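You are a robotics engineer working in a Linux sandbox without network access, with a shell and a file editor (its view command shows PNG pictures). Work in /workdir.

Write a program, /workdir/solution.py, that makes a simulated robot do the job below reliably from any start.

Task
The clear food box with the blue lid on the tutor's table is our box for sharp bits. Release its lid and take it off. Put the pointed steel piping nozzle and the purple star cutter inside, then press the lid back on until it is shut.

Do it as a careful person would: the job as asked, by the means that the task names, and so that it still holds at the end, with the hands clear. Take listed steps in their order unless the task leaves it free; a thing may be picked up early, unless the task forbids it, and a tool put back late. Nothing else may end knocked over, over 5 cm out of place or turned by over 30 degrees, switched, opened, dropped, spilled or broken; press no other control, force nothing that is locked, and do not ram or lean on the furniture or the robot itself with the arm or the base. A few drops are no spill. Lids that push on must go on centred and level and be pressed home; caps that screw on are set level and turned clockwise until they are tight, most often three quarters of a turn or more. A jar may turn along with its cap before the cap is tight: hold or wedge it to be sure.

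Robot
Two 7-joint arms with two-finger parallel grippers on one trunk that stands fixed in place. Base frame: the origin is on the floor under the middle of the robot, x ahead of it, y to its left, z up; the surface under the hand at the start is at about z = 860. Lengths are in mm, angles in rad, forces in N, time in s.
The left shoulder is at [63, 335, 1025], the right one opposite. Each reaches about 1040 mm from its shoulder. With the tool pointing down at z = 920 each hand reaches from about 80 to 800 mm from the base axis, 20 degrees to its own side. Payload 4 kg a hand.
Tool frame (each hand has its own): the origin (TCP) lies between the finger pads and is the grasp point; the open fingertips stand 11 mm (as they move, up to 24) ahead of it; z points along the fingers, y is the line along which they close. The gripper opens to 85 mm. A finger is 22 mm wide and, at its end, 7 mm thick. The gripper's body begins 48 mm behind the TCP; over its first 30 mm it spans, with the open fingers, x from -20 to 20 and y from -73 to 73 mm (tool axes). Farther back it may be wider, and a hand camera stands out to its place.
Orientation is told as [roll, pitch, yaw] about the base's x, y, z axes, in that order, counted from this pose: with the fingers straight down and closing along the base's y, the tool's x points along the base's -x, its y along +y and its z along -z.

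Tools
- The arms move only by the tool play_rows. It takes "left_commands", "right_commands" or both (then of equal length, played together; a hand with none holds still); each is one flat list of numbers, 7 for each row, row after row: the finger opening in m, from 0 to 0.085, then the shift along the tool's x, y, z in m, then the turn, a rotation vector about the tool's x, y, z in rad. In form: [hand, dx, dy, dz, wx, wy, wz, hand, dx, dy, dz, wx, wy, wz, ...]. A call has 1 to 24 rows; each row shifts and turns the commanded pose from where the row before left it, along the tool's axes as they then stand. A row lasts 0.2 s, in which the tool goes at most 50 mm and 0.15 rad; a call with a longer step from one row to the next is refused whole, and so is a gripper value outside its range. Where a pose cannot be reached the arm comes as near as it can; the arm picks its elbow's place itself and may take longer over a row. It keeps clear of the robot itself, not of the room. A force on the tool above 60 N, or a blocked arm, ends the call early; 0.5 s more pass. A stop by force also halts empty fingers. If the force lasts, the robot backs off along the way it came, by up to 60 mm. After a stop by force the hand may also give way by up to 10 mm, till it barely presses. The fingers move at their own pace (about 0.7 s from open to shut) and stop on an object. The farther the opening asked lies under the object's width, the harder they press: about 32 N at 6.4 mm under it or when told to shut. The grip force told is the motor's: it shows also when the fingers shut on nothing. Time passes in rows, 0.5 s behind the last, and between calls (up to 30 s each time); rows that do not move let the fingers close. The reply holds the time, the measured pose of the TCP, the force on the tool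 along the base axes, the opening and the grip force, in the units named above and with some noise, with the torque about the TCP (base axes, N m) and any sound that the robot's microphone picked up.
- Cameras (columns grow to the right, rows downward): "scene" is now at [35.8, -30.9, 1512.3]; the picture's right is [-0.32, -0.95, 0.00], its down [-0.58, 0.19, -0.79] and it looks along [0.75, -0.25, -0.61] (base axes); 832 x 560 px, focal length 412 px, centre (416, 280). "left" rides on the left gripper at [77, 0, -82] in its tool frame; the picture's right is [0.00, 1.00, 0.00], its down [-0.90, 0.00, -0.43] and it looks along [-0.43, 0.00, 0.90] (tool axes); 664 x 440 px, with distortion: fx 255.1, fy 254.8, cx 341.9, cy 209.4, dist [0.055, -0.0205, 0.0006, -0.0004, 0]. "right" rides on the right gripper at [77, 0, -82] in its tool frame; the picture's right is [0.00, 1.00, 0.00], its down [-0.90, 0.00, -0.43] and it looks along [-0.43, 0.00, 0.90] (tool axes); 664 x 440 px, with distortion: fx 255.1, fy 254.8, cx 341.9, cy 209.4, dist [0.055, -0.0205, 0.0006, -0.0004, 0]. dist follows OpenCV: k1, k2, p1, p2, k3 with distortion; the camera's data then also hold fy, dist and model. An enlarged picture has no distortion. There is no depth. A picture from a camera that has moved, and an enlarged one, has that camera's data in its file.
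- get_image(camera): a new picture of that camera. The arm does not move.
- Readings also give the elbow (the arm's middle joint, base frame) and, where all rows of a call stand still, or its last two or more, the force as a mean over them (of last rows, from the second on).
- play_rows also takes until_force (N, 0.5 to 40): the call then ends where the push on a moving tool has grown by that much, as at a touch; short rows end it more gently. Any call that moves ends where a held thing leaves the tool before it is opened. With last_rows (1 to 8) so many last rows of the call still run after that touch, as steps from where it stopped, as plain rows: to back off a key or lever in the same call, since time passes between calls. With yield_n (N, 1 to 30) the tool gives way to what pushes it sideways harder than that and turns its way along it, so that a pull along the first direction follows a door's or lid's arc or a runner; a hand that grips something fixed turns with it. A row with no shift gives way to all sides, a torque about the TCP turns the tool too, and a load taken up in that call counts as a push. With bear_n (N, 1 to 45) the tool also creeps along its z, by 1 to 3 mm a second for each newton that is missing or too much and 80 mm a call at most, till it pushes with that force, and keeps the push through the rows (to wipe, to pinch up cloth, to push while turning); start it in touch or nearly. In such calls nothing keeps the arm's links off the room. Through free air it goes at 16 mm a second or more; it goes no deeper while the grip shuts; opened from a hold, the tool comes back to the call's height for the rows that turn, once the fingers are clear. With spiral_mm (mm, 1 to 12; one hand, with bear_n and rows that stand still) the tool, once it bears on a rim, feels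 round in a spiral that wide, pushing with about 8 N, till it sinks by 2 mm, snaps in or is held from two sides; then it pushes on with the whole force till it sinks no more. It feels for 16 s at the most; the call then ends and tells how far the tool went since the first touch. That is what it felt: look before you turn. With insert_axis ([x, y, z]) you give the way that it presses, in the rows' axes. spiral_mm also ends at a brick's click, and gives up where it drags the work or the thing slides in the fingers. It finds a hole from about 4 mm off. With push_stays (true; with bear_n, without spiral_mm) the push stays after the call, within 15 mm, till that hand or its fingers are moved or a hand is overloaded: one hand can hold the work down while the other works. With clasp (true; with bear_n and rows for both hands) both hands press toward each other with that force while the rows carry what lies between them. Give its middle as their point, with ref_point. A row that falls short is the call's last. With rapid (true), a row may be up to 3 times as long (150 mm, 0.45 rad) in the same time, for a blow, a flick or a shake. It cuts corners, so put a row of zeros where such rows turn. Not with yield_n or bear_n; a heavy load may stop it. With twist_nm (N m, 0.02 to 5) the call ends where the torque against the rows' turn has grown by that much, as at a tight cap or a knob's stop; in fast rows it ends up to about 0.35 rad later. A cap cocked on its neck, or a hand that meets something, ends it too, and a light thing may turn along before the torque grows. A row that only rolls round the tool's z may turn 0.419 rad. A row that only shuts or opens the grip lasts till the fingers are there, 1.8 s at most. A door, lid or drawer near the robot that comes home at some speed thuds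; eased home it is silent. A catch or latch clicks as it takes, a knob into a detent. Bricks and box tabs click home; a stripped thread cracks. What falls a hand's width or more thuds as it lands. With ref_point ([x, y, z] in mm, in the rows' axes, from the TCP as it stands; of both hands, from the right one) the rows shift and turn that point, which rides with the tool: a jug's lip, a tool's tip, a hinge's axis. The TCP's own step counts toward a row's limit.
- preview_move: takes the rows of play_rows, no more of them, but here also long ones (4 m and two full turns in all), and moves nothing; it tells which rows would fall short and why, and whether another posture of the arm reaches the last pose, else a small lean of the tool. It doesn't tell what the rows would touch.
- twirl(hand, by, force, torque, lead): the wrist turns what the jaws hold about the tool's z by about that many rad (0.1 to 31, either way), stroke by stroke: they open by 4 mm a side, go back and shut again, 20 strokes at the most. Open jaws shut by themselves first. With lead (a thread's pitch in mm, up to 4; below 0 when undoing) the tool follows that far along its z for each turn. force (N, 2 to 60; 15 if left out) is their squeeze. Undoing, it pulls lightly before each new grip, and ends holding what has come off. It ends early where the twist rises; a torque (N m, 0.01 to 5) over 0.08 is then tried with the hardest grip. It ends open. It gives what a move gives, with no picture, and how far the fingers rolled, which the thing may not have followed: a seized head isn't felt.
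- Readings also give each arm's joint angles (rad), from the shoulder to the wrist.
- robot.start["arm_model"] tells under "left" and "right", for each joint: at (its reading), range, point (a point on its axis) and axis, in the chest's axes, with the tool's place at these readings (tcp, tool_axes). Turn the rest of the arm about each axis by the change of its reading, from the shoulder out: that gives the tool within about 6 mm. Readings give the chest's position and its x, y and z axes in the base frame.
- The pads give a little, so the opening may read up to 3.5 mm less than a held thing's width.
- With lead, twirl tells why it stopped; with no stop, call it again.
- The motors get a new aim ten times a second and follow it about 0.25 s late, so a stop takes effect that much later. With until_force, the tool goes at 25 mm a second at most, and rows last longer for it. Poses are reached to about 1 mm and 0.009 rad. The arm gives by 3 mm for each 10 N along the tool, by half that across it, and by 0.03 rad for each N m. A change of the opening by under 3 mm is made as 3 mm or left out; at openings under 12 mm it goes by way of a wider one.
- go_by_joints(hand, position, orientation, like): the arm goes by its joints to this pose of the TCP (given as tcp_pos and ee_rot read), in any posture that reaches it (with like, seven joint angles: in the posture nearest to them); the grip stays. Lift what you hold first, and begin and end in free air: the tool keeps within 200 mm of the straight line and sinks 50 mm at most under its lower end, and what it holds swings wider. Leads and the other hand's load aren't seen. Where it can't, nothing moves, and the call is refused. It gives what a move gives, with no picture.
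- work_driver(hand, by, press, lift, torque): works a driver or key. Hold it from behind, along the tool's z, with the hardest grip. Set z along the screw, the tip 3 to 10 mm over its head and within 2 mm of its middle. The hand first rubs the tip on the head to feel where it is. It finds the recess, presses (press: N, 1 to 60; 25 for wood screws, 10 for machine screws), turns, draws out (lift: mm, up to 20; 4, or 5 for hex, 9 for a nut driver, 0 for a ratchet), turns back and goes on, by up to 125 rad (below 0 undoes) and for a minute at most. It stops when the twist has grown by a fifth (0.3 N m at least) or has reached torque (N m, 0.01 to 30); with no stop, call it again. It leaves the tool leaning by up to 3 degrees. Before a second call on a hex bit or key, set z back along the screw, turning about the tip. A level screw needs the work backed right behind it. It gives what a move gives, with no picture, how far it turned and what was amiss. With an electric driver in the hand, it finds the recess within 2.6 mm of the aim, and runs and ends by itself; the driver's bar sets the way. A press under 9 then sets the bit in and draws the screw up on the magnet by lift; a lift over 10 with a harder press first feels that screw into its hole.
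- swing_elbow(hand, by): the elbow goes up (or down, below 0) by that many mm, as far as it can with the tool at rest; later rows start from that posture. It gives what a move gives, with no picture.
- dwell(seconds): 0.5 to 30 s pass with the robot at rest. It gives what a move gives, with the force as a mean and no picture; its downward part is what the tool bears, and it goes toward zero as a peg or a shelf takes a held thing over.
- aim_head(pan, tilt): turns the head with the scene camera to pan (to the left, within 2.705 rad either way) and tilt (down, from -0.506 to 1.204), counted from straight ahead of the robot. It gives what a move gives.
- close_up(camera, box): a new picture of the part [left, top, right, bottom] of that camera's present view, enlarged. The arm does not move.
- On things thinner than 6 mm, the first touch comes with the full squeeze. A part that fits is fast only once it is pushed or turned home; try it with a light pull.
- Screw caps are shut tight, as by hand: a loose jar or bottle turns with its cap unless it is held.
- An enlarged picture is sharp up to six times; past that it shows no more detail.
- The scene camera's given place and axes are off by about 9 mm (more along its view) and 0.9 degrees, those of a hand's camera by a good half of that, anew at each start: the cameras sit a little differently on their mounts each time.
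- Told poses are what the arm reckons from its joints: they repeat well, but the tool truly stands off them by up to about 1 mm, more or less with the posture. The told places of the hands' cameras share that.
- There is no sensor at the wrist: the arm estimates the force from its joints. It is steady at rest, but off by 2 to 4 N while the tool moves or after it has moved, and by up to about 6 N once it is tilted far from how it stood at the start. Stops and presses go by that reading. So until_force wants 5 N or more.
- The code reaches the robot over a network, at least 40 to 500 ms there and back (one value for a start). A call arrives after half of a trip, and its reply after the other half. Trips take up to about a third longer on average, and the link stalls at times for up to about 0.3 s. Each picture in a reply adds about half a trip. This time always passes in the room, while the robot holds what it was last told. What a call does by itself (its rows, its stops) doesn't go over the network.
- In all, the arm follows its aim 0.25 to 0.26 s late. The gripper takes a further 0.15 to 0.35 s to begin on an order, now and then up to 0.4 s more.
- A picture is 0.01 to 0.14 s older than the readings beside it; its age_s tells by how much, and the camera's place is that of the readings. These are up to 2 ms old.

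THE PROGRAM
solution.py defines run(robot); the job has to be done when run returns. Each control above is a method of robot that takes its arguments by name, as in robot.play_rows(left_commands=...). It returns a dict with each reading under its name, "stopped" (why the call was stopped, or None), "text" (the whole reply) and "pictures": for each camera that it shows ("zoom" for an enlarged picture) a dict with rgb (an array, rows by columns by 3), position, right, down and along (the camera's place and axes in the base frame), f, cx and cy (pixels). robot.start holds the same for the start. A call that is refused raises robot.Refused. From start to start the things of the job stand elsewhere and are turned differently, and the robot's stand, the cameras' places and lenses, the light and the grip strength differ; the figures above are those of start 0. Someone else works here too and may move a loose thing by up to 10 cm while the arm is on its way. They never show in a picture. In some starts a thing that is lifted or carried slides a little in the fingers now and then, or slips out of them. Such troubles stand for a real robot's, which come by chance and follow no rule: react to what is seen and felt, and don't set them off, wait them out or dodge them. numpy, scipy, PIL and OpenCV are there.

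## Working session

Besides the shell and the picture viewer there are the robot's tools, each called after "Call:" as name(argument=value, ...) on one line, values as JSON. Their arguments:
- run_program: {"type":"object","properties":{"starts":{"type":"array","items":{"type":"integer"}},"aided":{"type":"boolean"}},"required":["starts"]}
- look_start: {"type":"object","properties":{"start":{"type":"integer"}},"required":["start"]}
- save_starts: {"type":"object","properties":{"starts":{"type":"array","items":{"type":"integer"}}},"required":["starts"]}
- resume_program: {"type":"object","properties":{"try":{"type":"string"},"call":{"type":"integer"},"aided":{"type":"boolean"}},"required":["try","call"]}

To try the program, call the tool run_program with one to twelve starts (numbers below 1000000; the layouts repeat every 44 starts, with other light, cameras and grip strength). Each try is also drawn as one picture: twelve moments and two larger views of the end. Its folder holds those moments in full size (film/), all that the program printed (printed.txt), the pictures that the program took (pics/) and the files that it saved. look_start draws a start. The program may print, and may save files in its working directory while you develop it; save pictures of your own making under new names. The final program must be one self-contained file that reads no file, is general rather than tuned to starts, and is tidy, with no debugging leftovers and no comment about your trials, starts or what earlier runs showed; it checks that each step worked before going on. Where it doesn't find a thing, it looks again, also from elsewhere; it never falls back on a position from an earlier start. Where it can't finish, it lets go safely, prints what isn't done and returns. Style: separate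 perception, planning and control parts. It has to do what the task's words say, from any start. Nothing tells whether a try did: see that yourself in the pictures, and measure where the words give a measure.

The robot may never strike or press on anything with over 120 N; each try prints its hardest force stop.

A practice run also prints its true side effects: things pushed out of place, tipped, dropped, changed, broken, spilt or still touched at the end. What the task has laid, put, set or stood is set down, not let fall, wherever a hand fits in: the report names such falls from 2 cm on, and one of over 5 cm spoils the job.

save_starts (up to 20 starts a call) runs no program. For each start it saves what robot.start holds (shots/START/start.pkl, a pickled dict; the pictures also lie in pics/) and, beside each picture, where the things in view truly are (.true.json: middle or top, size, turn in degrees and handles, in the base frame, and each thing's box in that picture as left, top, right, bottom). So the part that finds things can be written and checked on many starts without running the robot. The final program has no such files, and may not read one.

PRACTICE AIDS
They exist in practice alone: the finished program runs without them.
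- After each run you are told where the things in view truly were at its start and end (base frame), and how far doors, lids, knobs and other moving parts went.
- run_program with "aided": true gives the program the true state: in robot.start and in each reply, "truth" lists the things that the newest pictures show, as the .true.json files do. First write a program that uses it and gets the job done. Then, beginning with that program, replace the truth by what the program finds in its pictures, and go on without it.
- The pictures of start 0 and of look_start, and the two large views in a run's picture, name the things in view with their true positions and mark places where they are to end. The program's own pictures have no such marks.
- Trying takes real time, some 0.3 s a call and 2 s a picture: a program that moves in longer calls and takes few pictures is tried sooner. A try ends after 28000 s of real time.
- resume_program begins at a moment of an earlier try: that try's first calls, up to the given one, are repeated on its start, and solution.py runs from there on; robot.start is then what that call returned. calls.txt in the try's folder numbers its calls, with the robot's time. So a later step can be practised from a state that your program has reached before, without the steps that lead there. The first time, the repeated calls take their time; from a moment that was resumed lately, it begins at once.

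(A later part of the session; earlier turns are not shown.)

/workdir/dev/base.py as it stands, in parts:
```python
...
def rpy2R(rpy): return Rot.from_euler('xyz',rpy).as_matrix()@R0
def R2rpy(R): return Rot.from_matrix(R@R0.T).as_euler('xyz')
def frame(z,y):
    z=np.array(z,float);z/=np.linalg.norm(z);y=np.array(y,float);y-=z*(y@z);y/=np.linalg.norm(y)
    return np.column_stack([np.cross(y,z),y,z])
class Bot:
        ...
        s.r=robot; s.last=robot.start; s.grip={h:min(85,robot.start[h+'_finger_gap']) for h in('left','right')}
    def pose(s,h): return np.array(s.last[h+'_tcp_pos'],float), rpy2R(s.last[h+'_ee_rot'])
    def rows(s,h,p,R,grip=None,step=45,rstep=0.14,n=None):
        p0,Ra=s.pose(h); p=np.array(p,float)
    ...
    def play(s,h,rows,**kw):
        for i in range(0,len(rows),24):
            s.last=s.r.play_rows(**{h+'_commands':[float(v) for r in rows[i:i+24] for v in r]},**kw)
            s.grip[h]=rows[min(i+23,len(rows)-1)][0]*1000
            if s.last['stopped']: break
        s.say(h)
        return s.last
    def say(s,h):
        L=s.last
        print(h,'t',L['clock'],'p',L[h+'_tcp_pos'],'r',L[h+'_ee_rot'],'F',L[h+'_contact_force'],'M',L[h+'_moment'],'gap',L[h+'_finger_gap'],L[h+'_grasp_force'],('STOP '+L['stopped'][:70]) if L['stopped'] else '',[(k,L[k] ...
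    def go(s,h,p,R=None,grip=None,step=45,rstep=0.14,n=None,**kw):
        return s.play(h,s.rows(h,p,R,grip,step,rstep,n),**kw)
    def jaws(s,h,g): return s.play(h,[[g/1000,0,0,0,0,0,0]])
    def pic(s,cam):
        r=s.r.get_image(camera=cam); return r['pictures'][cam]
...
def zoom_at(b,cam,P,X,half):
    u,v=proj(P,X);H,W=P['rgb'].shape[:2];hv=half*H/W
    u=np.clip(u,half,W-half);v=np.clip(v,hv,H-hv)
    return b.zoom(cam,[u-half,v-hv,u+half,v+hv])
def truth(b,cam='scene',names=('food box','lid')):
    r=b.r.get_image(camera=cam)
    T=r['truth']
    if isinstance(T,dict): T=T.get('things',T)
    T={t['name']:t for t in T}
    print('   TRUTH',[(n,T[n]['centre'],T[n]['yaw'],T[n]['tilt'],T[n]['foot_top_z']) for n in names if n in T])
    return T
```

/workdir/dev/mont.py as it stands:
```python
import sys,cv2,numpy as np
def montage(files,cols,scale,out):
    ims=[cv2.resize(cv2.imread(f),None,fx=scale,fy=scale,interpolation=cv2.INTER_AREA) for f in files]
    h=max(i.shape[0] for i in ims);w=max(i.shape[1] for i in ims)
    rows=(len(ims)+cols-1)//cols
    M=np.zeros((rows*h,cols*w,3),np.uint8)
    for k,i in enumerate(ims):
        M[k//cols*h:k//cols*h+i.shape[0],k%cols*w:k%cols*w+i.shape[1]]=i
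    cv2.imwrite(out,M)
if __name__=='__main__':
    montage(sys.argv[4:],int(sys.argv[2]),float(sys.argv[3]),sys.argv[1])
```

```bash
cd /workdir; cat >> dev/base.py <<'E'
def rodr(a,t):
    K=np.array([[0,-a[2],a[1]],[a[2],0,-a[0]],[-a[1],a[0],0]])
    return np.eye(3)+np.sin(t)*K+(1-np.cos(t))*K@K
class Kin:
    def __init__(s,start,h):
        m=start['arm_model'][h]; C=np.array(start['chest axes']).T; c=np.array(start['chest position'])
        s.q0=np.array(m['at']); s.rng=np.array(m['range'])
        s.pt=np.array(m['point'])@C.T+c; s.ax=np.array(m['axis'])@C.T; s.ax/=np.linalg.norm(s.ax,axis=1)[:,None]
        s.tcp=C@np.array(m['tcp'])+c; s.R=C@np.array(m['tool_axes']).T
    def fk(s,q):
        R=np.eye(3);t=np.zeros(3);P=[];A=[]
        for i in range(7):
            P.append(R@s.pt[i]+t);A.append(R@s.ax[i])
            Q=rodr(s.ax[i],q[i]-s.q0[i]); t=t+R@(s.pt[i]-Q@s.pt[i]);R=R@Q
        return R@s.tcp+t,R@s.R,np.array(P),np.array(A)
    def ik(s,p,R,q,margin=0.08,it=80):
        q=np.array(q,float)
        for _ in range(it):
            t,Q,P,A=s.fk(q)
            e=np.r_[(p-t)/300,Rot.from_matrix(R@Q.T).as_rotvec()]
            if np.linalg.norm(e)<1e-3: return q
            J=np.vstack([np.cross(A,t-P).T/300,A.T])
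            dq=J.T@np.linalg.solve(J@J.T+2e-3*np.eye(6),e)
            q=np.clip(q+dq*min(1,0.4/np.abs(dq).max()),s.rng[:,0]+margin,s.rng[:,1]-margin)
        return None
def tool(az,dip,roll):
    """fingers point along azimuth az, dip below horizontal; roll 0: camera above, fingers close horizontally"""
    z=np.array([np.cos(az)*np.cos(dip),np.sin(az)*np.cos(dip),-np.sin(dip)])
    y=np.array([np.sin(az),-np.cos(az),0.])
    return frame(z,y)@rodr([0,0,1],roll)
def joints(b,h,p,R,like=None):
    kw={} if like is None else {'like':[float(v) for v in like]}
    b.last=b.r.go_by_joints(hand=h,position=[float(v) for v in p],orientation=[float(v) for v in R2rpy(R)],**kw); b.say(h); print('   q',b.last[h+'_joint angles'],b.last[h+'_elbow'])
E
cat > /tmp/t.py <<'E'
import sys,pickle; sys.path.insert(0,'dev')
from base import *
np.set_printoptions(precision=2,suppress=True,linewidth=150)
st=pickle.load(open('shots/0/start.pkl','rb'))
K=Kin(st,'right')
t,Q,P,A=K.fk([-0.323, 0.949, -0.138, 0.881, -0.754, 1.58, -1.239]);print(t,R2rpy(Q))
t,Q,P,A=K.fk([0.384, 1.059, -0.812, 0.347, 0.712, 1.831, 2.501]);print(t,R2rpy(Q),P[3])
print(K.fk(np.zeros(7)))
print(Kin(st,'left').fk(np.zeros(7)))
print(tool(0,0.6,0))
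for h in ('left','right'):
  K=Kin(st,h)
  for roll in (0,np.pi/2,-np.pi/2):
    for q7 in (-2,0,2):
        q=K.q0.copy();q[6]=q7
        q=K.ik(np.array([630,-15,920]),tool(0,0.65,roll),q);print(h,roll,q, None if q is None else K.fk(q)[2][3])
E
python3 /tmp/t.py
```

```text
[ 679.76 -259.   1000.27] [ 0.   -0.9   1.58]
[ 639.69  -14.25 1010.09] [0. 0. 0.] [ 400.89 -200.09 1234.9 ]
(array([  60.14, -328.63, 2069.43]), array([[-1.,  0., -0.],
       [-0., -1.,  0.],
       [-0.,  0.,  1.]]), array([[  60.13, -329.98,  896.4 ],
       [  60.13, -335.33, 1024.8 ],
       [  60.13, -341.73, 1235.19],
       [  60.15, -335.34, 1445.57],
       [  60.11, -328.91, 1653.98],
       [  60.16, -328.79, 1759.93],
       [  60.18, -328.59, 1927.43]]), array([[ 0.,  0.,  1.],
       [-0.,  1.,  0.],
       [ 0., -0., -1.],
       [-0.,  1., -0.],
       [ 0., -0., -1.],
       [-0.,  1., -0.],
       [ 0., -0., -1.]]))
(array([  59.79,  328.74, 2069.44]), array([[-1.,  0., -0.],
       [-0., -1.,  0.],
       [-0.,  0.,  1.]]), array([[  59.87,  330.02,  896.4 ],
       [  59.86,  335.35, 1024.8 ],
       [  59.82,  341.78, 1235.13],
       [  59.88,  335.37, 1445.6 ],
       [  59.85,  329.05, 1654.03],
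       [  59.87,  328.88, 1759.94],
       [  59.85,  328.71, 1927.44]]), array([[ 0.,  0., -1.],
       [-0.,  1.,  0.],
       [-0., -0.,  1.],
       [-0.,  1., -0.],
       [-0.,  0.,  1.],
       [-0.,  1., -0.],
       [-0.,  0.,  1.]]))
[[ 0.56  0.    0.83]
 [ 0.   -1.    0.  ]
 [ 0.83  0.   -0.56]]
left 0 [ 0.88  0.7   0.1   1.74  1.58  0.56 -2.2 ] [ 236.02  124.72 1347.17]
left 0 [ 1.28  0.8   0.73  1.76  1.16  0.18 -1.99] [ 155.24   41.43 1315.92]
left 0 [ 1.43  0.93  1.05  1.77 -0.82  0.12 -0.13] [ 115.73   -6.27 1271.7 ]
left 1.5707963267948966 [ 0.63  0.72 -0.29  1.73  1.7   0.78 -0.6 ] [ 286.96  171.44 1341.64]
left 1.5707963267948966 [ 0.96  0.7   0.22  1.75  1.54  0.49 -0.63] [ 221.    110.26 1345.49]
left 1.5707963267948966 [ 1.33  0.83  0.84  1.76  0.87  0.12 -0.16] [ 142.35   26.6  1304.59]
left -1.5707963267948966 [ 1.36  0.86  0.89  1.76  0.52  0.09 -2.97] [ 134.96   17.8  1296.89]
left -1.5707963267948966 [ 1.4   0.89  0.97  1.77 -0.21  0.08 -2.27] [ 125.3     5.97 1285.33]
left -1.5707963267948966 [ 0.76  0.7  -0.09  1.74  1.64  0.67  2.52] [ 260.26  147.35 1346.63]
right 0 [ 0.32  0.8  -0.72  1.8   1.87  1.03 -2.15] [ 347.33 -243.57 1320.04]
right 0 [ 0.63  0.68 -0.2   1.81  1.75  0.71 -2.25] [ 275.61 -178.62 1353.04]
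right 0 [ 1.36  0.85  0.95  1.84 -0.81  0.01 -0.06] [ 134.55  -19.62 1299.18]
right 1.5707963267948966 None None
right 1.5707963267948966 [ 1.36  0.84  0.94  1.84 -0.03  0.01 -2.4 ] [ 135.55  -20.99 1300.44]
right 1.5707963267948966 [ 0.23  0.87 -0.88  1.8   1.91  1.14  2.61] [ 372.74 -264.12 1298.79]
right -1.5707963267948966 [ 0.17  0.95 -1.01  1.8   1.96  1.25 -0.49] [ 394.62 -280.44 1275.43]
right -1.5707963267948966 [ 0.38  0.76 -0.6   1.8   1.84  0.95 -0.6 ] [ 330.13 -228.94 1331.39]
right -1.5707963267948966 [ 0.76  0.66 -0.02  1.82  1.72  0.61 -0.7 ] [ 252.44 -155.64 1356.02]
```

```bash
cd /workdir; cat > dev/e1.py <<'E'
def run(robot):
    b=Bot(robot); h='right'
    K=Kin(robot.start,h)
    for d,e in [(0.25,6),(0.6,4)]:
        T=truth(b); c=np.array(T['lid']['centre'])
        R=tool(0,d,np.pi/2); z=R[:,2]; n=np.array([np.sin(d),0,np.cos(d)])
        L=np.array([c[0]-49,c[1],911])
        p=L+e*z+10*n-24*z
        b.go(h,[520,-60,1050],None)
        b.go(h,p-40*z+[0,0,60],R,grip=40)
        b.go(h,p-40*z,R)
        b.go(h,p,R,step=10,n=6)
        b.jaws(h,0)
        print(robot.dwell(seconds=1)[h+'_contact_force'])
        b.go(h,p+[0,0,30],R,step=5)
        print(robot.dwell(seconds=1)[h+'_contact_force'])
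        truth(b)
        P=b.pic(h)
        zoom_at(b,h,P,L+[10,0,35],110)
        b.go(h,p,R,step=5)
        b.jaws(h,40)
        b.go(h,p-50*z,R)
        b.go(h,[480,-150,1050],R)
    truth(b)
E
cat dev/base.py dev/e1.py > solution.py
```

```text
(no output)
```

Call:
run_program(starts=[0], aided=true)

```text
start 0: the program crashed; ended at 6 s after 5 calls; force stops 0; side effects: none; picture: runs/007_start0/film.png
truly, at the start (base frame, mm): food box middle [680.0, -15.0, 890.0], turned 90.0 degrees; used piping nozzle middle [594.0, 120.0, 881.0], turned 166.0 degrees; star cookie cutter middle [698.0, -157.0, 870.0], turned -133.0 degrees; right tutor socket switch middle [322.0, 27.0, 931.0], turned to -7.0 degrees (shut -7.0, open 7.0); left tutor socket switch middle [322.0, -17.0, 931.0], turned to -7.0 degrees (shut -7.0, open 7.0); plain cookie middle [460.0, -165.0, 864.0], turned 90.0 degrees; two-tier marbled cake middle [575.0, 385.0, 991.0], turned 90.0 degrees; lid middle [680.0, -15.0, 919.0], turned 90.0 degrees
truly, at the end (base frame, mm): food box middle [680.0, -15.0, 890.0], turned 90.0 degrees; used piping nozzle middle [594.0, 120.0, 881.0], turned 166.0 degrees; star cookie cutter middle [698.0, -157.0, 870.0], turned -133.0 degrees; lid middle [680.0, -15.0, 919.0], turned 90.0 degrees; plain cookie middle [460.0, -165.0, 864.0], turned 90.0 degrees; left tutor socket switch middle [322.0, -17.0, 931.0], turned to -7.0 degrees (shut -7.0, open 7.0); right tutor socket switch middle [322.0, 27.0, 931.0], turned to -7.0 degrees (shut -7.0, open 7.0); two-tier marbled cake middle [575.0, 385.0, 991.0], turned 90.0 degrees
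truly, parts that move: right tutor socket switch turns from -7 (shut) to 7 (open) degrees: -7 at the start, -7 to -7 on the way, -7 at the end; left tutor socket switch turns from -7 (shut) to 7 (open) degrees: -7 at the start, -7 to -7 on the way, -7 at the end
   TRUTH [('food box', [680.0, -15.0, 890.0], 90.0, 0, [860.0, 921.0]), ('lid', [680.0, -15.0, 919.0], 90.0, 0, [911.0, 928.0])]
right t 2.4 p [520.2, -60.1, 1050.3] r [0.0, 0.0, 0.002] F [0.6, 0.8, 0.2] M [-0.2, 0.0, -0.14] gap 85.2 0.0  []
right t 4.2 p [542.5, -42.7, 1029.1] r [-0.501, -0.265, 0.6] F [-1.1, 0.5, 0.2] M [-0.12, -0.17, -0.1] gap 39.5 0.1  []
right t 5.7 p [543.0, -42.3, 1028.9] r [-0.499, -0.265, 0.598] F [-1.5, 0.4, -0.4] M [-0.12, -0.32, 0.01] gap 39.5 0.0  []
Traceback (most recent call last):
  File "solution.py", line 103, in run
    b.go(h,p,R,step=10,n=6)
    ~~~~^^^^^^^^^^^^^^^^^^^
  File "solution.py", line 34, in go
    return s.play(h,s.rows(h,p,R,grip,step,rstep,n),**kw)
           ~~~~~~^^^^^^^^^^^^^^^^^^^^^^^^^^^^^^^^^^^^^^^^
  File "solution.py", line 25, in play
    s.last=s.r.play_rows(**{h+'_commands':[float(v) for r in rows[i:i+24] for v in r]},**kw)
           ~~~~~~~~~~~~~^^^^^^^^^^^^^^^^^^^^^^^^^^^^^^^^^^^^^^^^^^^^^^^^^^^^^^^^^^^^^^^^^^^^
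Refused: row 1 steps farther than a row can; nothing moved
```

```bash
cd /workdir; cat > dev/e1.py <<'E'
def run(robot):
    b=Bot(robot); h='right'
    K=Kin(robot.start,h)
    for d,e in [(0.25,6),(0.6,4)]:
        T=truth(b); c=np.array(T['lid']['centre'])
        R=tool(0,d,-np.pi/2); z=R[:,2]; n=np.array([np.sin(d),0,np.cos(d)])
        L=np.array([c[0]-49,c[1],911])
        p=L+e*z+10*n-24*z
        q=K.ik(p-40*z+[0,0,100],R,[0.5,0.7,-0.4,1.8,1.8,0.8,-0.6]);print(q)
        joints(b,h,p-40*z+[0,0,100],R,q)
        b.go(h,p-40*z,R,grip=40)
        b.go(h,p,R,step=10)
        print(b.last[h+'_joint angles'])
        b.jaws(h,0)
        print(robot.dwell(seconds=1)[h+'_contact_force'])
        b.go(h,p+[0,0,30],R,step=5)
        print(robot.dwell(seconds=1)[h+'_contact_force'])
        truth(b)
        P=b.pic(h)
        zoom_at(b,h,P,L+[10,0,35],110)
        b.go(h,p,R,step=5)
        b.jaws(h,40)
        b.go(h,p-50*z,R)
        b.go(h,[560,-150,1050],R)
    truth(b)
E
cat dev/base.py dev/e1.py > solution.py
```

```text
(no output)
```

Call:
run_program(starts=[0], aided=true)

```text
start 0: the program ran to its end; ended at 47 s after 31 calls; force stops 0; side effects: none; picture: runs/008_start0/film.png
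truly, at the start (base frame, mm): food box middle [680.0, -15.0, 890.0], turned 90.0 degrees; used piping nozzle middle [594.0, 120.0, 881.0], turned 166.0 degrees; star cookie cutter middle [698.0, -157.0, 870.0], turned -133.0 degrees; right tutor socket switch middle [322.0, 27.0, 931.0], turned to -7.0 degrees (shut -7.0, open 7.0); left tutor socket switch middle [322.0, -17.0, 931.0], turned to -7.0 degrees (shut -7.0, open 7.0); plain cookie middle [460.0, -165.0, 864.0], turned 90.0 degrees; two-tier marbled cake middle [575.0, 385.0, 991.0], turned 90.0 degrees; lid middle [680.0, -15.0, 919.0], turned 90.0 degrees
truly, at the end (base frame, mm): food box middle [675.0, -13.0, 890.0], turned 90.0 degrees; used piping nozzle middle [594.0, 120.0, 881.0], turned 166.0 degrees; star cookie cutter middle [698.0, -157.0, 870.0], turned -133.0 degrees; plain cookie middle [460.0, -165.0, 864.0], turned 90.0 degrees; lid middle [675.0, -13.0, 919.0], turned 90.0 degrees; right tutor socket switch middle [322.0, 27.0, 931.0], turned to -7.0 degrees (shut -7.0, open 7.0); left tutor socket switch middle [322.0, -17.0, 931.0], turned to -7.0 degrees (shut -7.0, open 7.0); two-tier marbled cake middle [575.0, 385.0, 991.0], turned 90.0 degrees
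truly, parts that move: right tutor socket switch turns from -7 (shut) to 7 (open) degrees: -7 at the start, -7 to -7 on the way, -7 at the end; left tutor socket switch turns from -7 (shut) to 7 (open) degrees: -7 at the start, -7 to -7 on the way, -7 at the end
6]
right t 18.9 p [615.3, -14.7, 955.1] r [1.323, -0.002, -1.572] F [-1.3, 2.2, -0.4] M [-0.25, -0.03, -0.35] gap 17.2 31.4  []
[-1.3, 2.2, -0.6]
   TRUTH [('food box', [676.0, -14.0, 915.0], 90.0, 8, [878.0, 951.0]), ('lid', [680.0, -14.0, 944.0], 90.0, 8, [928.0, 959.0])]
right t 22.4 p [615.7, -14.6, 932.1] r [1.349, 0.0, -1.575] F [-6.3, 0.6, 9.0] M [-0.18, -0.46, -0.35] gap 17.2 32.1  []
right t 24.0 p [615.7, -14.5, 932.2] r [1.351, 0.0, -1.574] F [-1.8, 0.7, -0.4] M [-0.16, -0.19, -0.14] gap 40.0 0.0  []
right t 24.9 p [568.3, -15.6, 932.0] r [1.295, 0.004, -1.567] F [-1.3, 1.4, 0.1] M [-0.14, -0.22, -0.27] gap 40.0 0.1  []
right t 27.2 p [560.6, -148.7, 1049.7] r [1.321, 0.0, -1.573] F [-0.4, 1.4, -0.3] M [-0.04, -0.29, -0.27] gap 40.0 0.0  []
   TRUTH [('food box', [675.0, -14.0, 890.0], 90.0, 0, [860.0, 921.0]), ('lid', [675.0, -14.0, 919.0], 90.0, 0, [911.0, 928.0])]
[ 0.53497894  0.43530782 -0.46095549  1.80113541  1.48058235  0.88279382
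 -0.34579455]
right t 31.2 p [582.4, -14.2, 1052.9] r [0.974, 0.002, -1.571] F [0.1, 0.4, 1.9] M [-0.19, 0.18, -0.22] gap 40.0 0.1  []
   q [0.534, 0.436, -0.461, 1.805, 1.491, 0.881, -0.356] [214.0, -245.9, 1406.9]
right t 32.4 p [581.5, -13.7, 954.1] r [0.972, 0.002, -1.573] F [-1.0, 1.9, 1.6] M [-0.36, -0.13, -0.24] gap 40.0 0.0  []
right t 34.1 p [615.1, -14.7, 930.2] r [0.969, -0.007, -1.573] F [-3.0, 0.9, 0.3] M [0.01, -0.32, -0.12] gap 40.0 0.0  []
[0.562, 0.684, -0.368, 1.862, 1.829, 0.866, -0.726]
right t 35.4 p [615.1, -14.4, 931.0] r [0.969, -0.007, -1.573] F [-1.5, 1.3, 0.8] M [0.0, -0.43, -0.24] gap 20.8 32.1  []
[-1.2, 1.3, 1.5]
right t 38.7 p [614.9, -14.6, 959.5] r [0.965, 0.002, -1.572] F [-0.5, 0.8, -0.6] M [-0.13, -0.06, -0.31] gap 20.8 31.7  []
[-0.5, 0.6, -0.4]
   TRUTH [('food box', [674.0, -14.0, 919.0], 90.0, 0, [888.0, 949.0]), ('lid', [674.0, -14.0, 948.0], 90.0, 0, [939.0, 957.0])]
right t 42.3 p [615.3, -14.1, 931.0] r [0.974, -0.002, -1.564] F [0.1, 1.2, 0.1] M [-0.04, 0.08, -0.11] gap 20.5 31.5  []
right t 43.4 p [615.3, -14.2, 931.1] r [0.974, -0.002, -1.564] F [0.2, 1.4, 0.6] M [-0.01, 0.04, -0.13] gap 40.0 0.1  []
right t 44.5 p [573.8, -13.7, 958.5] r [0.975, 0.007, -1.572] F [-0.1, 1.6, 0.1] M [-0.16, -0.23, -0.28] gap 40.0 0.1  []
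right t 46.6 p [561.2, -149.2, 1050.0] r [0.97, 0.0, -1.574] F [0.1, 1.5, 0.9] M [-0.35, -0.03, -0.37] gap 40.0 0.1  []
   TRUTH [('food box', [675.0, -13.0, 890.0], 90.0, 0, [860.0, 921.0]), ('lid', [675.0, -13.0, 919.0], 90.0, 0, [911.0, 928.0])]
```

```bash
cd /workdir; python3 - <<'E'
s=open('dev/base.py').read()
s=s.replace("""    def pose(s,h): return np.array(s.last[h+'_tcp_pos'],float), rpy2R(s.last[h+'_ee_rot'])
""","""        s.cmd={h:s.meas(h) for h in s.grip}
    def meas(s,h): return np.array(s.last[h+'_tcp_pos'],float), rpy2R(s.last[h+'_ee_rot'])
    def pose(s,h): return s.cmd[h]
""")
s=s.replace("""            if s.last['stopped']: break
""","""            p,R=s.cmd[h]
            for r in rows[i:i+24]:
                p=p+R@np.array(r[1:4])*1000;R=R@Rot.from_rotvec(r[4:7]).as_matrix()
            s.cmd[h]=(p,R)
            if s.last['stopped'] or kw.get('bear_n') or kw.get('yield_n') or np.linalg.norm(p-s.meas(h)[0])>20: s.cmd[h]=s.meas(h); break
""")
s=s.replace("""[(k,L[k]) for k in L if 'sound' in k or 'hear' in k])""","""[l for l in L['text'].split('\\n') if not l.startswith(('left','right','chest','head','clock','stopped'))] or '')""")
s=s.replace("""; b.say(h); print('   q'""","""; b.cmd[h]=(np.array(p,float),R); b.say(h); print('   q'""")
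open('dev/base.py','w').write(s)
E
cat > dev/e1.py <<'E'
def run(robot):
    b=Bot(robot)
    T=truth(b); c=np.array(T['lid']['centre'])
    h='right';K=Kin(robot.start,h)
    R=tool(np.pi/2,0.45,0);z=R[:,2]
    tip=np.array([c[0],c[1]-48,876]);p=tip-14*z
    q=K.ik(p-70*z+[0,0,100],R,[-0.3,0.9,-0.1,0.9,-0.75,1.6,1.9]);print(q)
    joints(b,h,p-70*z+[0,0,100],R,q)
    b.go(h,p-70*z,R)
    b.go(h,p,R,step=10)
    b.jaws(h,0)
    truth(b)
    h='left';K=Kin(robot.start,h)
    d,e=0.6,4
    R=tool(0,d,-np.pi/2); z=R[:,2]; n=np.array([np.sin(d),0,np.cos(d)])
    L=np.array([c[0]-49,c[1],911])
    p=L+e*z+10*n-24*z
    q=K.ik(p-40*z+[0,0,100],R,[0.6,0.7,-0.3,1.74,1.64,0.7,2.52]);print(q)
    joints(b,h,p-40*z+[0,0,100],R,q)
    b.go(h,p-40*z,R,grip=40)
    b.go(h,p,R,step=10)
    b.jaws(h,0)
    b.pic('scene')
    for k in range(1,14):
        b.go(h,p+[0,0,1.5*k],R)
        print('     ',b.last['right_contact_force'],b.last['right_tcp_pos'])
        if k%4==0: truth(b)
    b.go(h,p+[0,0,60],R,step=5)
    truth(b)
    P=b.pic(h)
    zoom_at(b,h,P,L+[10,0,55],160)
    P=b.pic('right')
E
cat dev/base.py dev/e1.py > solution.py
```

```text
(no output)
```

Call:
run_program(starts=[6], aided=true)

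```text
start 6: the program ran to its end; ended at 37 s after 32 calls; force stops 0; side effects: food box is still touched; food box/cap is still touched; picture: runs/009_start6/film.png
truly, at the start (base frame, mm): food box middle [630.0, 28.0, 890.0], turned 90.0 degrees; used piping nozzle middle [728.0, 204.0, 881.0], turned -17.0 degrees; star cookie cutter middle [472.0, -373.0, 870.0], turned -94.0 degrees; right tutor socket switch middle [272.0, 77.0, 931.0], turned to -7.0 degrees (shut -7.0, open 7.0); left tutor socket switch middle [272.0, 33.0, 931.0], turned to -7.0 degrees (shut -7.0, open 7.0); lid middle [630.0, 28.0, 919.0], turned 90.0 degrees; two-tier marbled cake middle [525.0, 435.0, 991.0], turned 90.0 degrees; plain cookie middle [410.0, -122.0, 864.0], turned 90.0 degrees
truly, at the end (base frame, mm): food box middle [630.0, 29.0, 890.0], turned 90.0 degrees; used piping nozzle middle [728.0, 204.0, 881.0], turned -17.0 degrees; star cookie cutter middle [472.0, -373.0, 870.0], turned -94.0 degrees; lid middle [630.0, 28.0, 978.0], turned 90.0 degrees; plain cookie middle [410.0, -122.0, 864.0], turned 90.0 degrees; left tutor socket switch middle [272.0, 33.0, 931.0], turned to -7.0 degrees (shut -7.0, open 7.0); right tutor socket switch middle [272.0, 77.0, 931.0], turned to -7.0 degrees (shut -7.0, open 7.0); two-tier marbled cake middle [525.0, 435.0, 991.0], turned 90.0 degrees
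truly, parts that move: right tutor socket switch turns from -7 (shut) to 7 (open) degrees: -7 at the start, -7 to -7 on the way, -7 at the end; left tutor socket switch turns from -7 (shut) to 7 (open) degrees: -7 at the start, -7 to -7 on the way, -7 at the end
0.2] [629.4, -32.7, 883.5]
left t 22.5 p [570.1, 28.6, 933.9] r [0.971, -0.002, -1.572] F [-1.3, -0.4, -0.2] M [-0.04, -0.21, 0.07] gap 20.5 34.4  ['heard: pop']
      [3.1, -1.1, -0.6] [629.6, -32.9, 882.3]
left t 24.1 p [570.1, 28.5, 936.4] r [0.971, -0.002, -1.572] F [-0.7, -0.4, 0.4] M [0.06, -0.07, -0.06] gap 20.5 34.8  
      [2.9, -0.9, -1.4] [629.6, -32.8, 882.4]
   TRUTH [('food box', [630.0, 29.0, 890.0], 90.0, 0, [860.0, 921.0]), ('lid', [630.0, 29.0, 925.0], 90.0, 0, [917.0, 934.0])]
left t 25.3 p [570.1, 28.4, 937.5] r [0.971, -0.002, -1.572] F [-0.2, -0.3, -0.1] M [0.03, -0.1, -0.14] gap 20.5 34.7  
      [2.8, -0.8, -1.2] [629.6, -32.8, 882.3]
left t 26.3 p [570.0, 28.5, 938.7] r [0.971, -0.002, -1.572] F [-0.3, -0.7, -0.4] M [0.0, -0.09, -0.03] gap 20.5 35.5  
      [2.9, -0.8, -1.3] [629.6, -32.8, 882.3]
left t 27.2 p [570.4, 28.6, 940.8] r [0.971, -0.002, -1.572] F [-1.4, -0.1, -0.1] M [-0.05, -0.12, -0.12] gap 20.5 34.2  
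      [2.9, -0.6, -1.4] [629.6, -32.7, 882.3]
left t 28.1 p [570.2, 28.4, 941.6] r [0.971, -0.002, -1.572] F [-1.2, 0.1, -0.1] M [-0.08, -0.09, -0.1] gap 20.5 35.1  
      [2.8, -0.7, -1.3] [629.6, -32.7, 882.3]
   TRUTH [('food box', [630.0, 29.0, 890.0], 90.0, 0, [860.0, 921.0]), ('lid', [630.0, 29.0, 931.0], 90.0, 0, [922.0, 939.0])]
left t 29.3 p [570.2, 28.6, 943.9] r [0.971, -0.002, -1.572] F [-1.8, 0.6, -0.4] M [-0.14, -0.14, -0.19] gap 20.5 34.8  
      [2.8, -0.7, -1.1] [629.6, -32.7, 882.3]
left t 30.2 p [570.2, 28.2, 944.8] r [0.971, -0.002, -1.572] F [-1.7, 0.2, 0.4] M [-0.09, -0.06, -0.17] gap 20.5 34.8  
      [2.9, -0.6, -1.3] [629.6, -32.7, 882.3]
left t 31.1 p [570.2, 28.5, 945.8] r [0.971, -0.002, -1.572] F [-1.5, 0.0, 0.1] M [-0.05, -0.12, -0.15] gap 20.5 34.5  
      [2.8, -0.6, -1.3] [629.6, -32.7, 882.3]
left t 32.0 p [570.2, 28.4, 947.7] r [0.971, -0.002, -1.572] F [-1.5, 0.2, -0.1] M [-0.1, -0.1, -0.19] gap 20.5 34.7  
      [2.9, -0.5, -1.3] [629.6, -32.7, 882.3]
   TRUTH [('food box', [630.0, 29.0, 890.0], 90.0, 0, [860.0, 921.0]), ('lid', [630.0, 29.0, 937.0], 90.0, 0, [928.0, 945.0])]
left t 33.2 p [570.1, 28.5, 949.2] r [0.971, -0.002, -1.572] F [-1.5, 0.3, -0.7] M [-0.05, -0.17, -0.26] gap 20.5 34.7  
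      [2.9, -0.6, -1.4] [629.6, -32.7, 882.3]
left t 35.7 p [570.8, 28.3, 989.8] r [0.971, -0.002, -1.571] F [-1.0, 0.2, -0.9] M [-0.05, -0.29, -0.22] gap 20.5 34.6  
   TRUTH [('food box', [630.0, 29.0, 890.0], 90.0, 0, [860.0, 921.0]), ('lid', [630.0, 28.0, 979.0], 90.0, 0, [970.0, 987.0])]
```

```bash
cd /workdir; head -22 runs/009_start6/printed.txt | cut -c1-200; d=runs/009_start6/pics; ls $d/*.png | tr '\n' ' '; python3 dev/mont.py /tmp/m.png 2 1 $(ls $d/*scene.png | tail -1) $(ls $d/*left.png | tail -1) $d/*zoom.png $(ls $d/*right.png | tail -1)
```

```text
   TRUTH [('food box', [630.0, 28.0, 890.0], 90.0, 0, [860.0, 921.0]), ('lid', [630.0, 28.0, 919.0], 90.0, 0, [911.0, 928.0])]
[-0.21585447  0.83289219 -0.25847194  1.31274688 -0.99034049  1.2805315
  2.04678151]
right t 4.5 p [630.4, -95.1, 1011.9] r [0.005, 1.122, -1.566] F [3.6, -0.2, -1.6] M [0.22, 0.04, 0.21] gap 85.3 0.1  
   q [-0.229, 0.84, -0.286, 1.311, -0.974, 1.267, 2.042] [362.0, -406.0, 1307.1]
right t 5.8 p [629.7, -95.6, 912.5] r [0.007, 1.124, -1.562] F [3.2, -1.6, -1.7] M [0.44, 0.18, 0.33] gap 85.3 0.0  
right t 7.9 p [629.6, -32.8, 882.2] r [0.005, 1.122, -1.564] F [2.9, -0.9, -1.7] M [0.38, 0.05, 0.25] gap 85.3 0.0  
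right t 9.7 p [629.4, -32.7, 882.4] r [0.007, 1.122, -1.564] F [2.7, -0.8, -1.6] M [0.37, 0.07, 0.22] gap 77.0 34.5  
   TRUTH [('food box', [630.0, 29.0, 890.0], 90.0, 0, [860.0, 921.0]), ('lid', [630.0, 29.0, 919.0], 90.0, 0, [911.0, 928.0])]
[ 0.661756    0.3399895  -0.35274515  1.92405342  1.44403406  0.8616806
  2.72755335]
left t 14.6 p [536.9, 27.2, 1053.0] r [0.969, -0.002, -1.567] F [-1.6, 0.0, 0.0] M [-0.01, 0.0, 0.0] gap 85.3 0.0  
   q [0.641, 0.344, -0.382, 1.92, 1.443, 0.876, 2.728] [176.0, 250.9, 1422.0]
left t 15.9 p [536.5, 27.4, 953.1] r [0.976, -0.004, -1.574] F [-1.9, 0.9, 0.2] M [0.02, -0.27, -0.08] gap 40.3 0.1  
left t 17.4 p [570.3, 28.9, 930.3] r [0.974, -0.004, -1.573] F [-1.9, -0.4, -0.3] M [-0.2, -0.58, 0.15] gap 40.3 0.0  
left t 18.7 p [570.0, 28.8, 930.4] r [0.974, -0.004, -1.573] F [-2.2, -0.6, -0.2] M [-0.18, -0.56, 0.16] gap 20.9 34.8  
left t 19.9 p [569.9, 28.9, 930.7] r [0.972, -0.004, -1.573] F [-1.2, -1.3, -1.2] M [-0.14, -0.37, 0.23] gap 20.5 35.1  
      [2.7, -0.2, -1.5] [629.4, -32.7, 882.5]
left t 20.8 p [570.1, 28.5, 931.8] r [0.969, 0.001, -1.572] F [-1.5, -0.5, -3.6] M [-0.05, -0.36, 0.13] gap 20.5 34.8  
      [2.4, -0.8, 0.2] [629.4, -32.7, 883.5]
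left t 22.5 p [570.1, 28.6, 933.9] r [0.971, -0.002, -1.572] F [-1.3, -0.4, -0.2] M [-0.04, -0.21, 0.07] gap 20.5 34.4  ['heard: pop']
      [3.1, -1.1, -0.6] [629.6, -32.9, 882.3]
runs/009_start6/pics/000_left.png runs/009_start6/pics/000_right.png runs/009_start6/pics/000_scene.png runs/009_start6/pics/001_scene.png runs/009_start6/pics/007_scene.png runs/009_start6/pics/013_scene.png runs/009_start6/pics/019_scene.png runs/009_start6/pics/024_scene.png runs/009_start6/pics/029_scene.png runs/009_start6/pics/032_scene.png runs/009_start6/pics/033_left.png runs/009_start6/pics/034_zoom.png runs/009_start6/pics/035_right.png 
```

View /tmp/m.png

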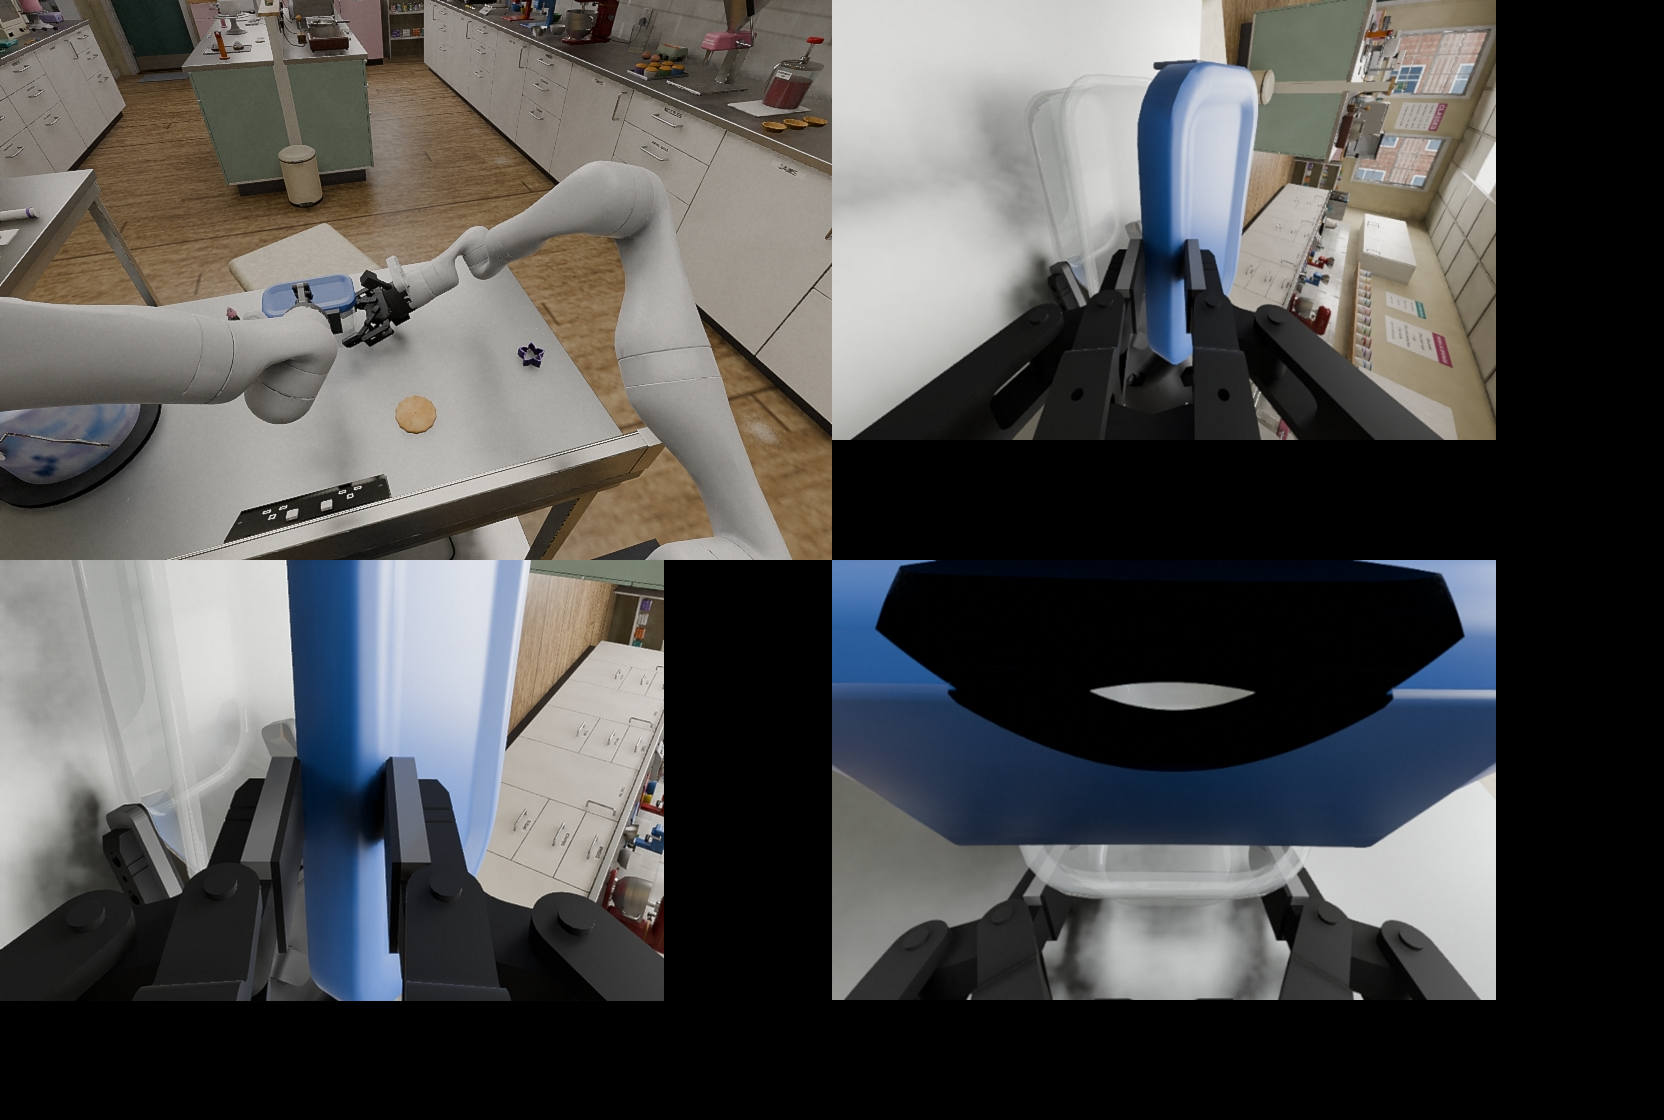

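```bash
cd /workdir; tail -4 runs/009_start6/calls.txt; cat > dev/e1.py <<'E'
def run(robot):
    b=Bot(robot); print([k for k in robot.start])
    b.grip={'left':0,'right':0}
    h='left';p,R=b.pose(h);z=R[:,2]
    p0=np.array([570.1,28.6,930.4])
    b.go(h,p0+[0,0,14],R,step=5)
    for k in range(12,-7,-2):
        b.go(h,p0+[0,0,k],R)
    truth(b)
    b.go(h,p0+[0,0,0],R)
    b.jaws(h,40)
    truth(b)
    b.go(h,p0-40*z,R)
    b.go(h,p0-40*z+[0,0,60],R,grip=0)
    R=tool(0,1.1,-np.pi/2);z=R[:,2]
    p=np.array([630,29,924])-24*z
    b.go(h,p+[0,0,30],R)
    for k in range(12,-12,-2):
        b.go(h,p+[0,0,k],R)
        if k%6==0: truth(b)
    b.go(h,p+[0,0,30],R)
    truth(b)
E
cat dev/base.py dev/e1.py > solution.py
```

```text
29 35.9 s get_image
30 36.2 s get_image
31 36.6 s close_up
32 36.9 s get_image
```

Call:
resume_program(try="009_start6", call=29, aided=true)

```text
start 6: the program ran to its end; ended at 69 s after 36 calls; force stops 0; side effects: food box is still touched; picture: runs/010_start6/film.png
truly, at the start (base frame, mm): food box middle [630.0, 28.0, 890.0], turned 90.0 degrees; used piping nozzle middle [728.0, 204.0, 881.0], turned -17.0 degrees; star cookie cutter middle [472.0, -373.0, 870.0], turned -94.0 degrees; right tutor socket switch middle [272.0, 77.0, 931.0], turned to -7.0 degrees (shut -7.0, open 7.0); left tutor socket switch middle [272.0, 33.0, 931.0], turned to -7.0 degrees (shut -7.0, open 7.0); lid middle [630.0, 28.0, 919.0], turned 90.0 degrees; two-tier marbled cake middle [525.0, 435.0, 991.0], turned 90.0 degrees; plain cookie middle [410.0, -122.0, 864.0], turned 90.0 degrees
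truly, at the end (base frame, mm): food box middle [630.0, 29.0, 890.0], turned 90.0 degrees; used piping nozzle middle [728.0, 204.0, 881.0], turned -17.0 degrees; star cookie cutter middle [472.0, -373.0, 870.0], turned -94.0 degrees; lid middle [629.0, 29.0, 921.0], turned 90.0 degrees; plain cookie middle [410.0, -122.0, 864.0], turned 90.0 degrees; left tutor socket switch middle [272.0, 33.0, 931.0], turned to -7.0 degrees (shut -7.0, open 7.0); right tutor socket switch middle [272.0, 77.0, 931.0], turned to -7.0 degrees (shut -7.0, open 7.0); two-tier marbled cake middle [525.0, 435.0, 991.0], turned 90.0 degrees
truly, parts that move: right tutor socket switch turns from -7 (shut) to 7 (open) degrees: -7 at the start, -7 to -7 on the way, -7 at the end; left tutor socket switch turns from -7 (shut) to 7 (open) degrees: -7 at the start, -7 to -7 on the way, -7 at the end
.7 p [536.1, 29.3, 953.1] r [0.974, -0.001, -1.574] F [-0.9, 0.5, 0.4] M [0.06, -0.03, -0.1] gap 40.0 0.2  
left t 52.8 p [536.8, 29.1, 1013.1] r [0.974, -0.001, -1.574] F [0.4, -1.5, 0.4] M [-0.03, -0.11, 0.14] gap 0.0 27.9  
left t 54.6 p [583.3, 29.3, 992.1] r [0.691, 0.0, -1.567] F [-1.4, -1.0, 0.1] M [0.07, -0.21, 0.1] gap 0.0 27.4  
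left t 55.9 p [587.6, 29.4, 988.0] r [0.66, -0.002, -1.567] F [-1.0, -0.4, -0.3] M [-0.04, -0.24, 0.17] gap 0.0 27.4  
   TRUTH [('food box', [630.0, 29.0, 890.0], 90.0, 0, [860.0, 921.0]), ('lid', [629.0, 29.0, 921.0], 90.0, 0, [912.0, 929.0])]
left t 57.1 p [588.4, 29.1, 987.0] r [0.66, -0.002, -1.567] F [-0.6, -0.1, -0.4] M [-0.04, -0.07, 0.1] gap 0.0 27.9  
left t 58.1 p [588.5, 28.9, 986.5] r [0.651, 0.0, -1.569] F [-1.1, 0.2, -1.0] M [-0.12, -0.24, -0.1] gap 0.0 27.9  
left t 59.0 p [588.5, 28.9, 986.4] r [0.651, 0.0, -1.569] F [-1.5, 0.1, -1.0] M [-0.08, -0.3, -0.09] gap 0.0 27.2  
   TRUTH [('food box', [630.0, 29.0, 890.0], 90.0, 0, [860.0, 921.0]), ('lid', [629.0, 29.0, 921.0], 90.0, 0, [912.0, 929.0])]
left t 60.2 p [588.5, 28.9, 986.5] r [0.651, 0.0, -1.569] F [-1.4, 0.1, -1.1] M [-0.09, -0.3, -0.09] gap 0.0 27.5  
left t 61.1 p [588.5, 28.9, 986.5] r [0.651, 0.0, -1.569] F [-1.5, 0.1, -1.1] M [-0.09, -0.31, -0.09] gap 0.0 28.0  
left t 62.1 p [589.1, 29.3, 984.9] r [0.651, 0.0, -1.569] F [-1.5, -0.4, 0.0] M [-0.01, -0.26, 0.0] gap 0.0 27.4  
   TRUTH [('food box', [630.0, 29.0, 890.0], 90.0, 0, [860.0, 921.0]), ('lid', [629.0, 29.0, 921.0], 90.0, 0, [912.0, 929.0])]
left t 63.4 p [590.1, 29.5, 984.1] r [0.651, 0.0, -1.569] F [-0.5, -0.3, -0.6] M [0.02, -0.19, 0.05] gap 0.0 27.8  
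left t 64.4 p [593.4, 30.2, 976.2] r [0.63, -0.012, -1.556] F [-1.7, -0.1, 0.0] M [-0.11, -0.34, 0.09] gap 0.0 27.9  
left t 65.3 p [593.8, 30.9, 975.1] r [0.631, -0.01, -1.555] F [-0.7, 0.2, 0.7] M [-0.09, -0.14, -0.05] gap 0.0 28.0  
   TRUTH [('food box', [630.0, 29.0, 890.0], 90.0, 0, [860.0, 921.0]), ('lid', [629.0, 29.0, 921.0], 90.0, 0, [912.0, 929.0])]
left t 66.6 p [593.8, 30.9, 975.0] r [0.631, -0.01, -1.555] F [-0.7, 0.2, 0.6] M [-0.07, -0.14, -0.04] gap 0.0 27.8  
left t 67.5 p [593.8, 30.9, 975.1] r [0.631, -0.01, -1.555] F [-0.8, 0.2, 0.5] M [-0.07, -0.16, -0.04] gap 0.0 27.5  
left t 68.4 p [593.8, 30.9, 975.1] r [0.631, -0.01, -1.555] F [-0.9, -0.1, 0.6] M [-0.04, -0.16, -0.02] gap 0.0 27.5  
   TRUTH [('food box', [630.0, 29.0, 890.0], 90.0, 0, [860.0, 921.0]), ('lid', [629.0, 29.0, 921.0], 90.0, 0, [912.0, 929.0])]
```

```bash
cd /workdir; head -18 runs/010_start6/printed.txt | cut -c1-400
```

```text
['stopped', 'text', 'clock', 'left_tcp_pos', 'left_ee_rot', 'left_contact_force', 'left_moment', 'left_finger_gap', 'left_grasp_force', 'left_joint angles', 'left_elbow', 'right_tcp_pos', 'right_ee_rot', 'right_contact_force', 'right_moment', 'right_finger_gap', 'right_grasp_force', 'right_joint angles', 'right_elbow', 'chest position', 'chest axes', 'head pan, tilt', 'taken', 'truth', 'pictures',
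left t 38.8 p [569.5, 29.3, 943.5] r [0.97, -0.002, -1.572] F [-0.1, 0.2, 1.1] M [-0.17, 0.02, 0.11] gap 20.5 34.3  
left t 39.7 p [569.4, 29.2, 942.6] r [0.97, -0.002, -1.572] F [-0.2, 0.7, 0.8] M [-0.23, -0.01, 0.03] gap 20.5 34.4  
left t 40.5 p [569.4, 29.1, 940.4] r [0.974, -0.002, -1.571] F [0.5, 0.1, 1.0] M [-0.09, 0.05, 0.08] gap 20.5 34.7  
left t 41.5 p [569.6, 29.1, 939.3] r [0.977, -0.006, -1.571] F [0.8, 0.3, 2.1] M [-0.29, -0.19, 0.06] gap 20.5 34.5  
left t 42.5 p [569.4, 29.0, 935.7] r [0.969, -0.002, -1.573] F [0.2, -0.2, 0.5] M [-0.02, -0.1, 0.08] gap 20.5 34.6  
left t 43.4 p [569.6, 28.9, 934.7] r [0.97, -0.001, -1.573] F [0.1, 0.0, 1.1] M [-0.03, -0.03, 0.1] gap 20.5 34.8  
left t 44.3 p [569.7, 29.0, 932.8] r [0.97, -0.001, -1.573] F [0.3, -0.4, 1.4] M [0.01, 0.06, 0.15] gap 20.5 34.6  
left t 45.2 p [569.8, 29.0, 931.6] r [0.974, 0.0, -1.573] F [0.3, -0.2, 2.3] M [0.05, -0.08, 0.14] gap 20.5 34.8  
left t 46.1 p [569.8, 28.8, 931.3] r [0.978, -0.002, -1.571] F [-0.9, 0.1, 5.8] M [0.08, -0.15, 0.19] gap 20.5 34.8  
left t 47.0 p [569.9, 28.6, 931.1] r [0.979, -0.002, -1.571] F [-0.9, 0.5, 6.9] M [0.09, -0.21, 0.14] gap 20.5 34.5  
left t 47.9 p [569.9, 28.4, 930.5] r [0.986, -0.002, -1.571] F [-0.5, 0.8, 8.6] M [-0.01, -0.31, 0.16] gap 20.5 34.7  
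   TRUTH [('food box', [630.0, 29.0, 890.0], 90.0, 0, [860.0, 921.0]), ('lid', [630.0, 28.0, 920.0], 90.0, 1, [911.0, 930.0])]
left t 49.1 p [569.4, 28.9, 931.5] r [0.974, -0.002, -1.572] F [-0.4, -0.4, 3.0] M [-0.04, -0.16, -0.1] gap 20.5 35.2  
left t 50.5 p [569.3, 28.9, 930.3] r [0.974, -0.002, -1.572] F [-1.1, 0.8, 1.3] M [-0.13, 0.01, -0.07] gap 40.0 0.1  ['heard: snap']
   TRUTH [('food box', [630.0, 29.0, 890.0], 90.0, 0, [860.0, 921.0]), ('lid', [629.0, 29.0, 921.0], 90.0, 0, [912.0, 929.0])]
left t 51.7 p [536.1, 29.3, 953.1] r [0.974, -0.001, -1.574] F [-0.9, 0.5, 0.4] M [0.06, -0.03, -0.1] gap 40.0 0.2  
left t 52.8 p [536.8, 29.1, 1013.1] r [0.974, -0.001, -1.574] F [0.4, -1.5, 0.4] M [-0.03, -0.11, 0.14] gap 0.0 27.9  
```

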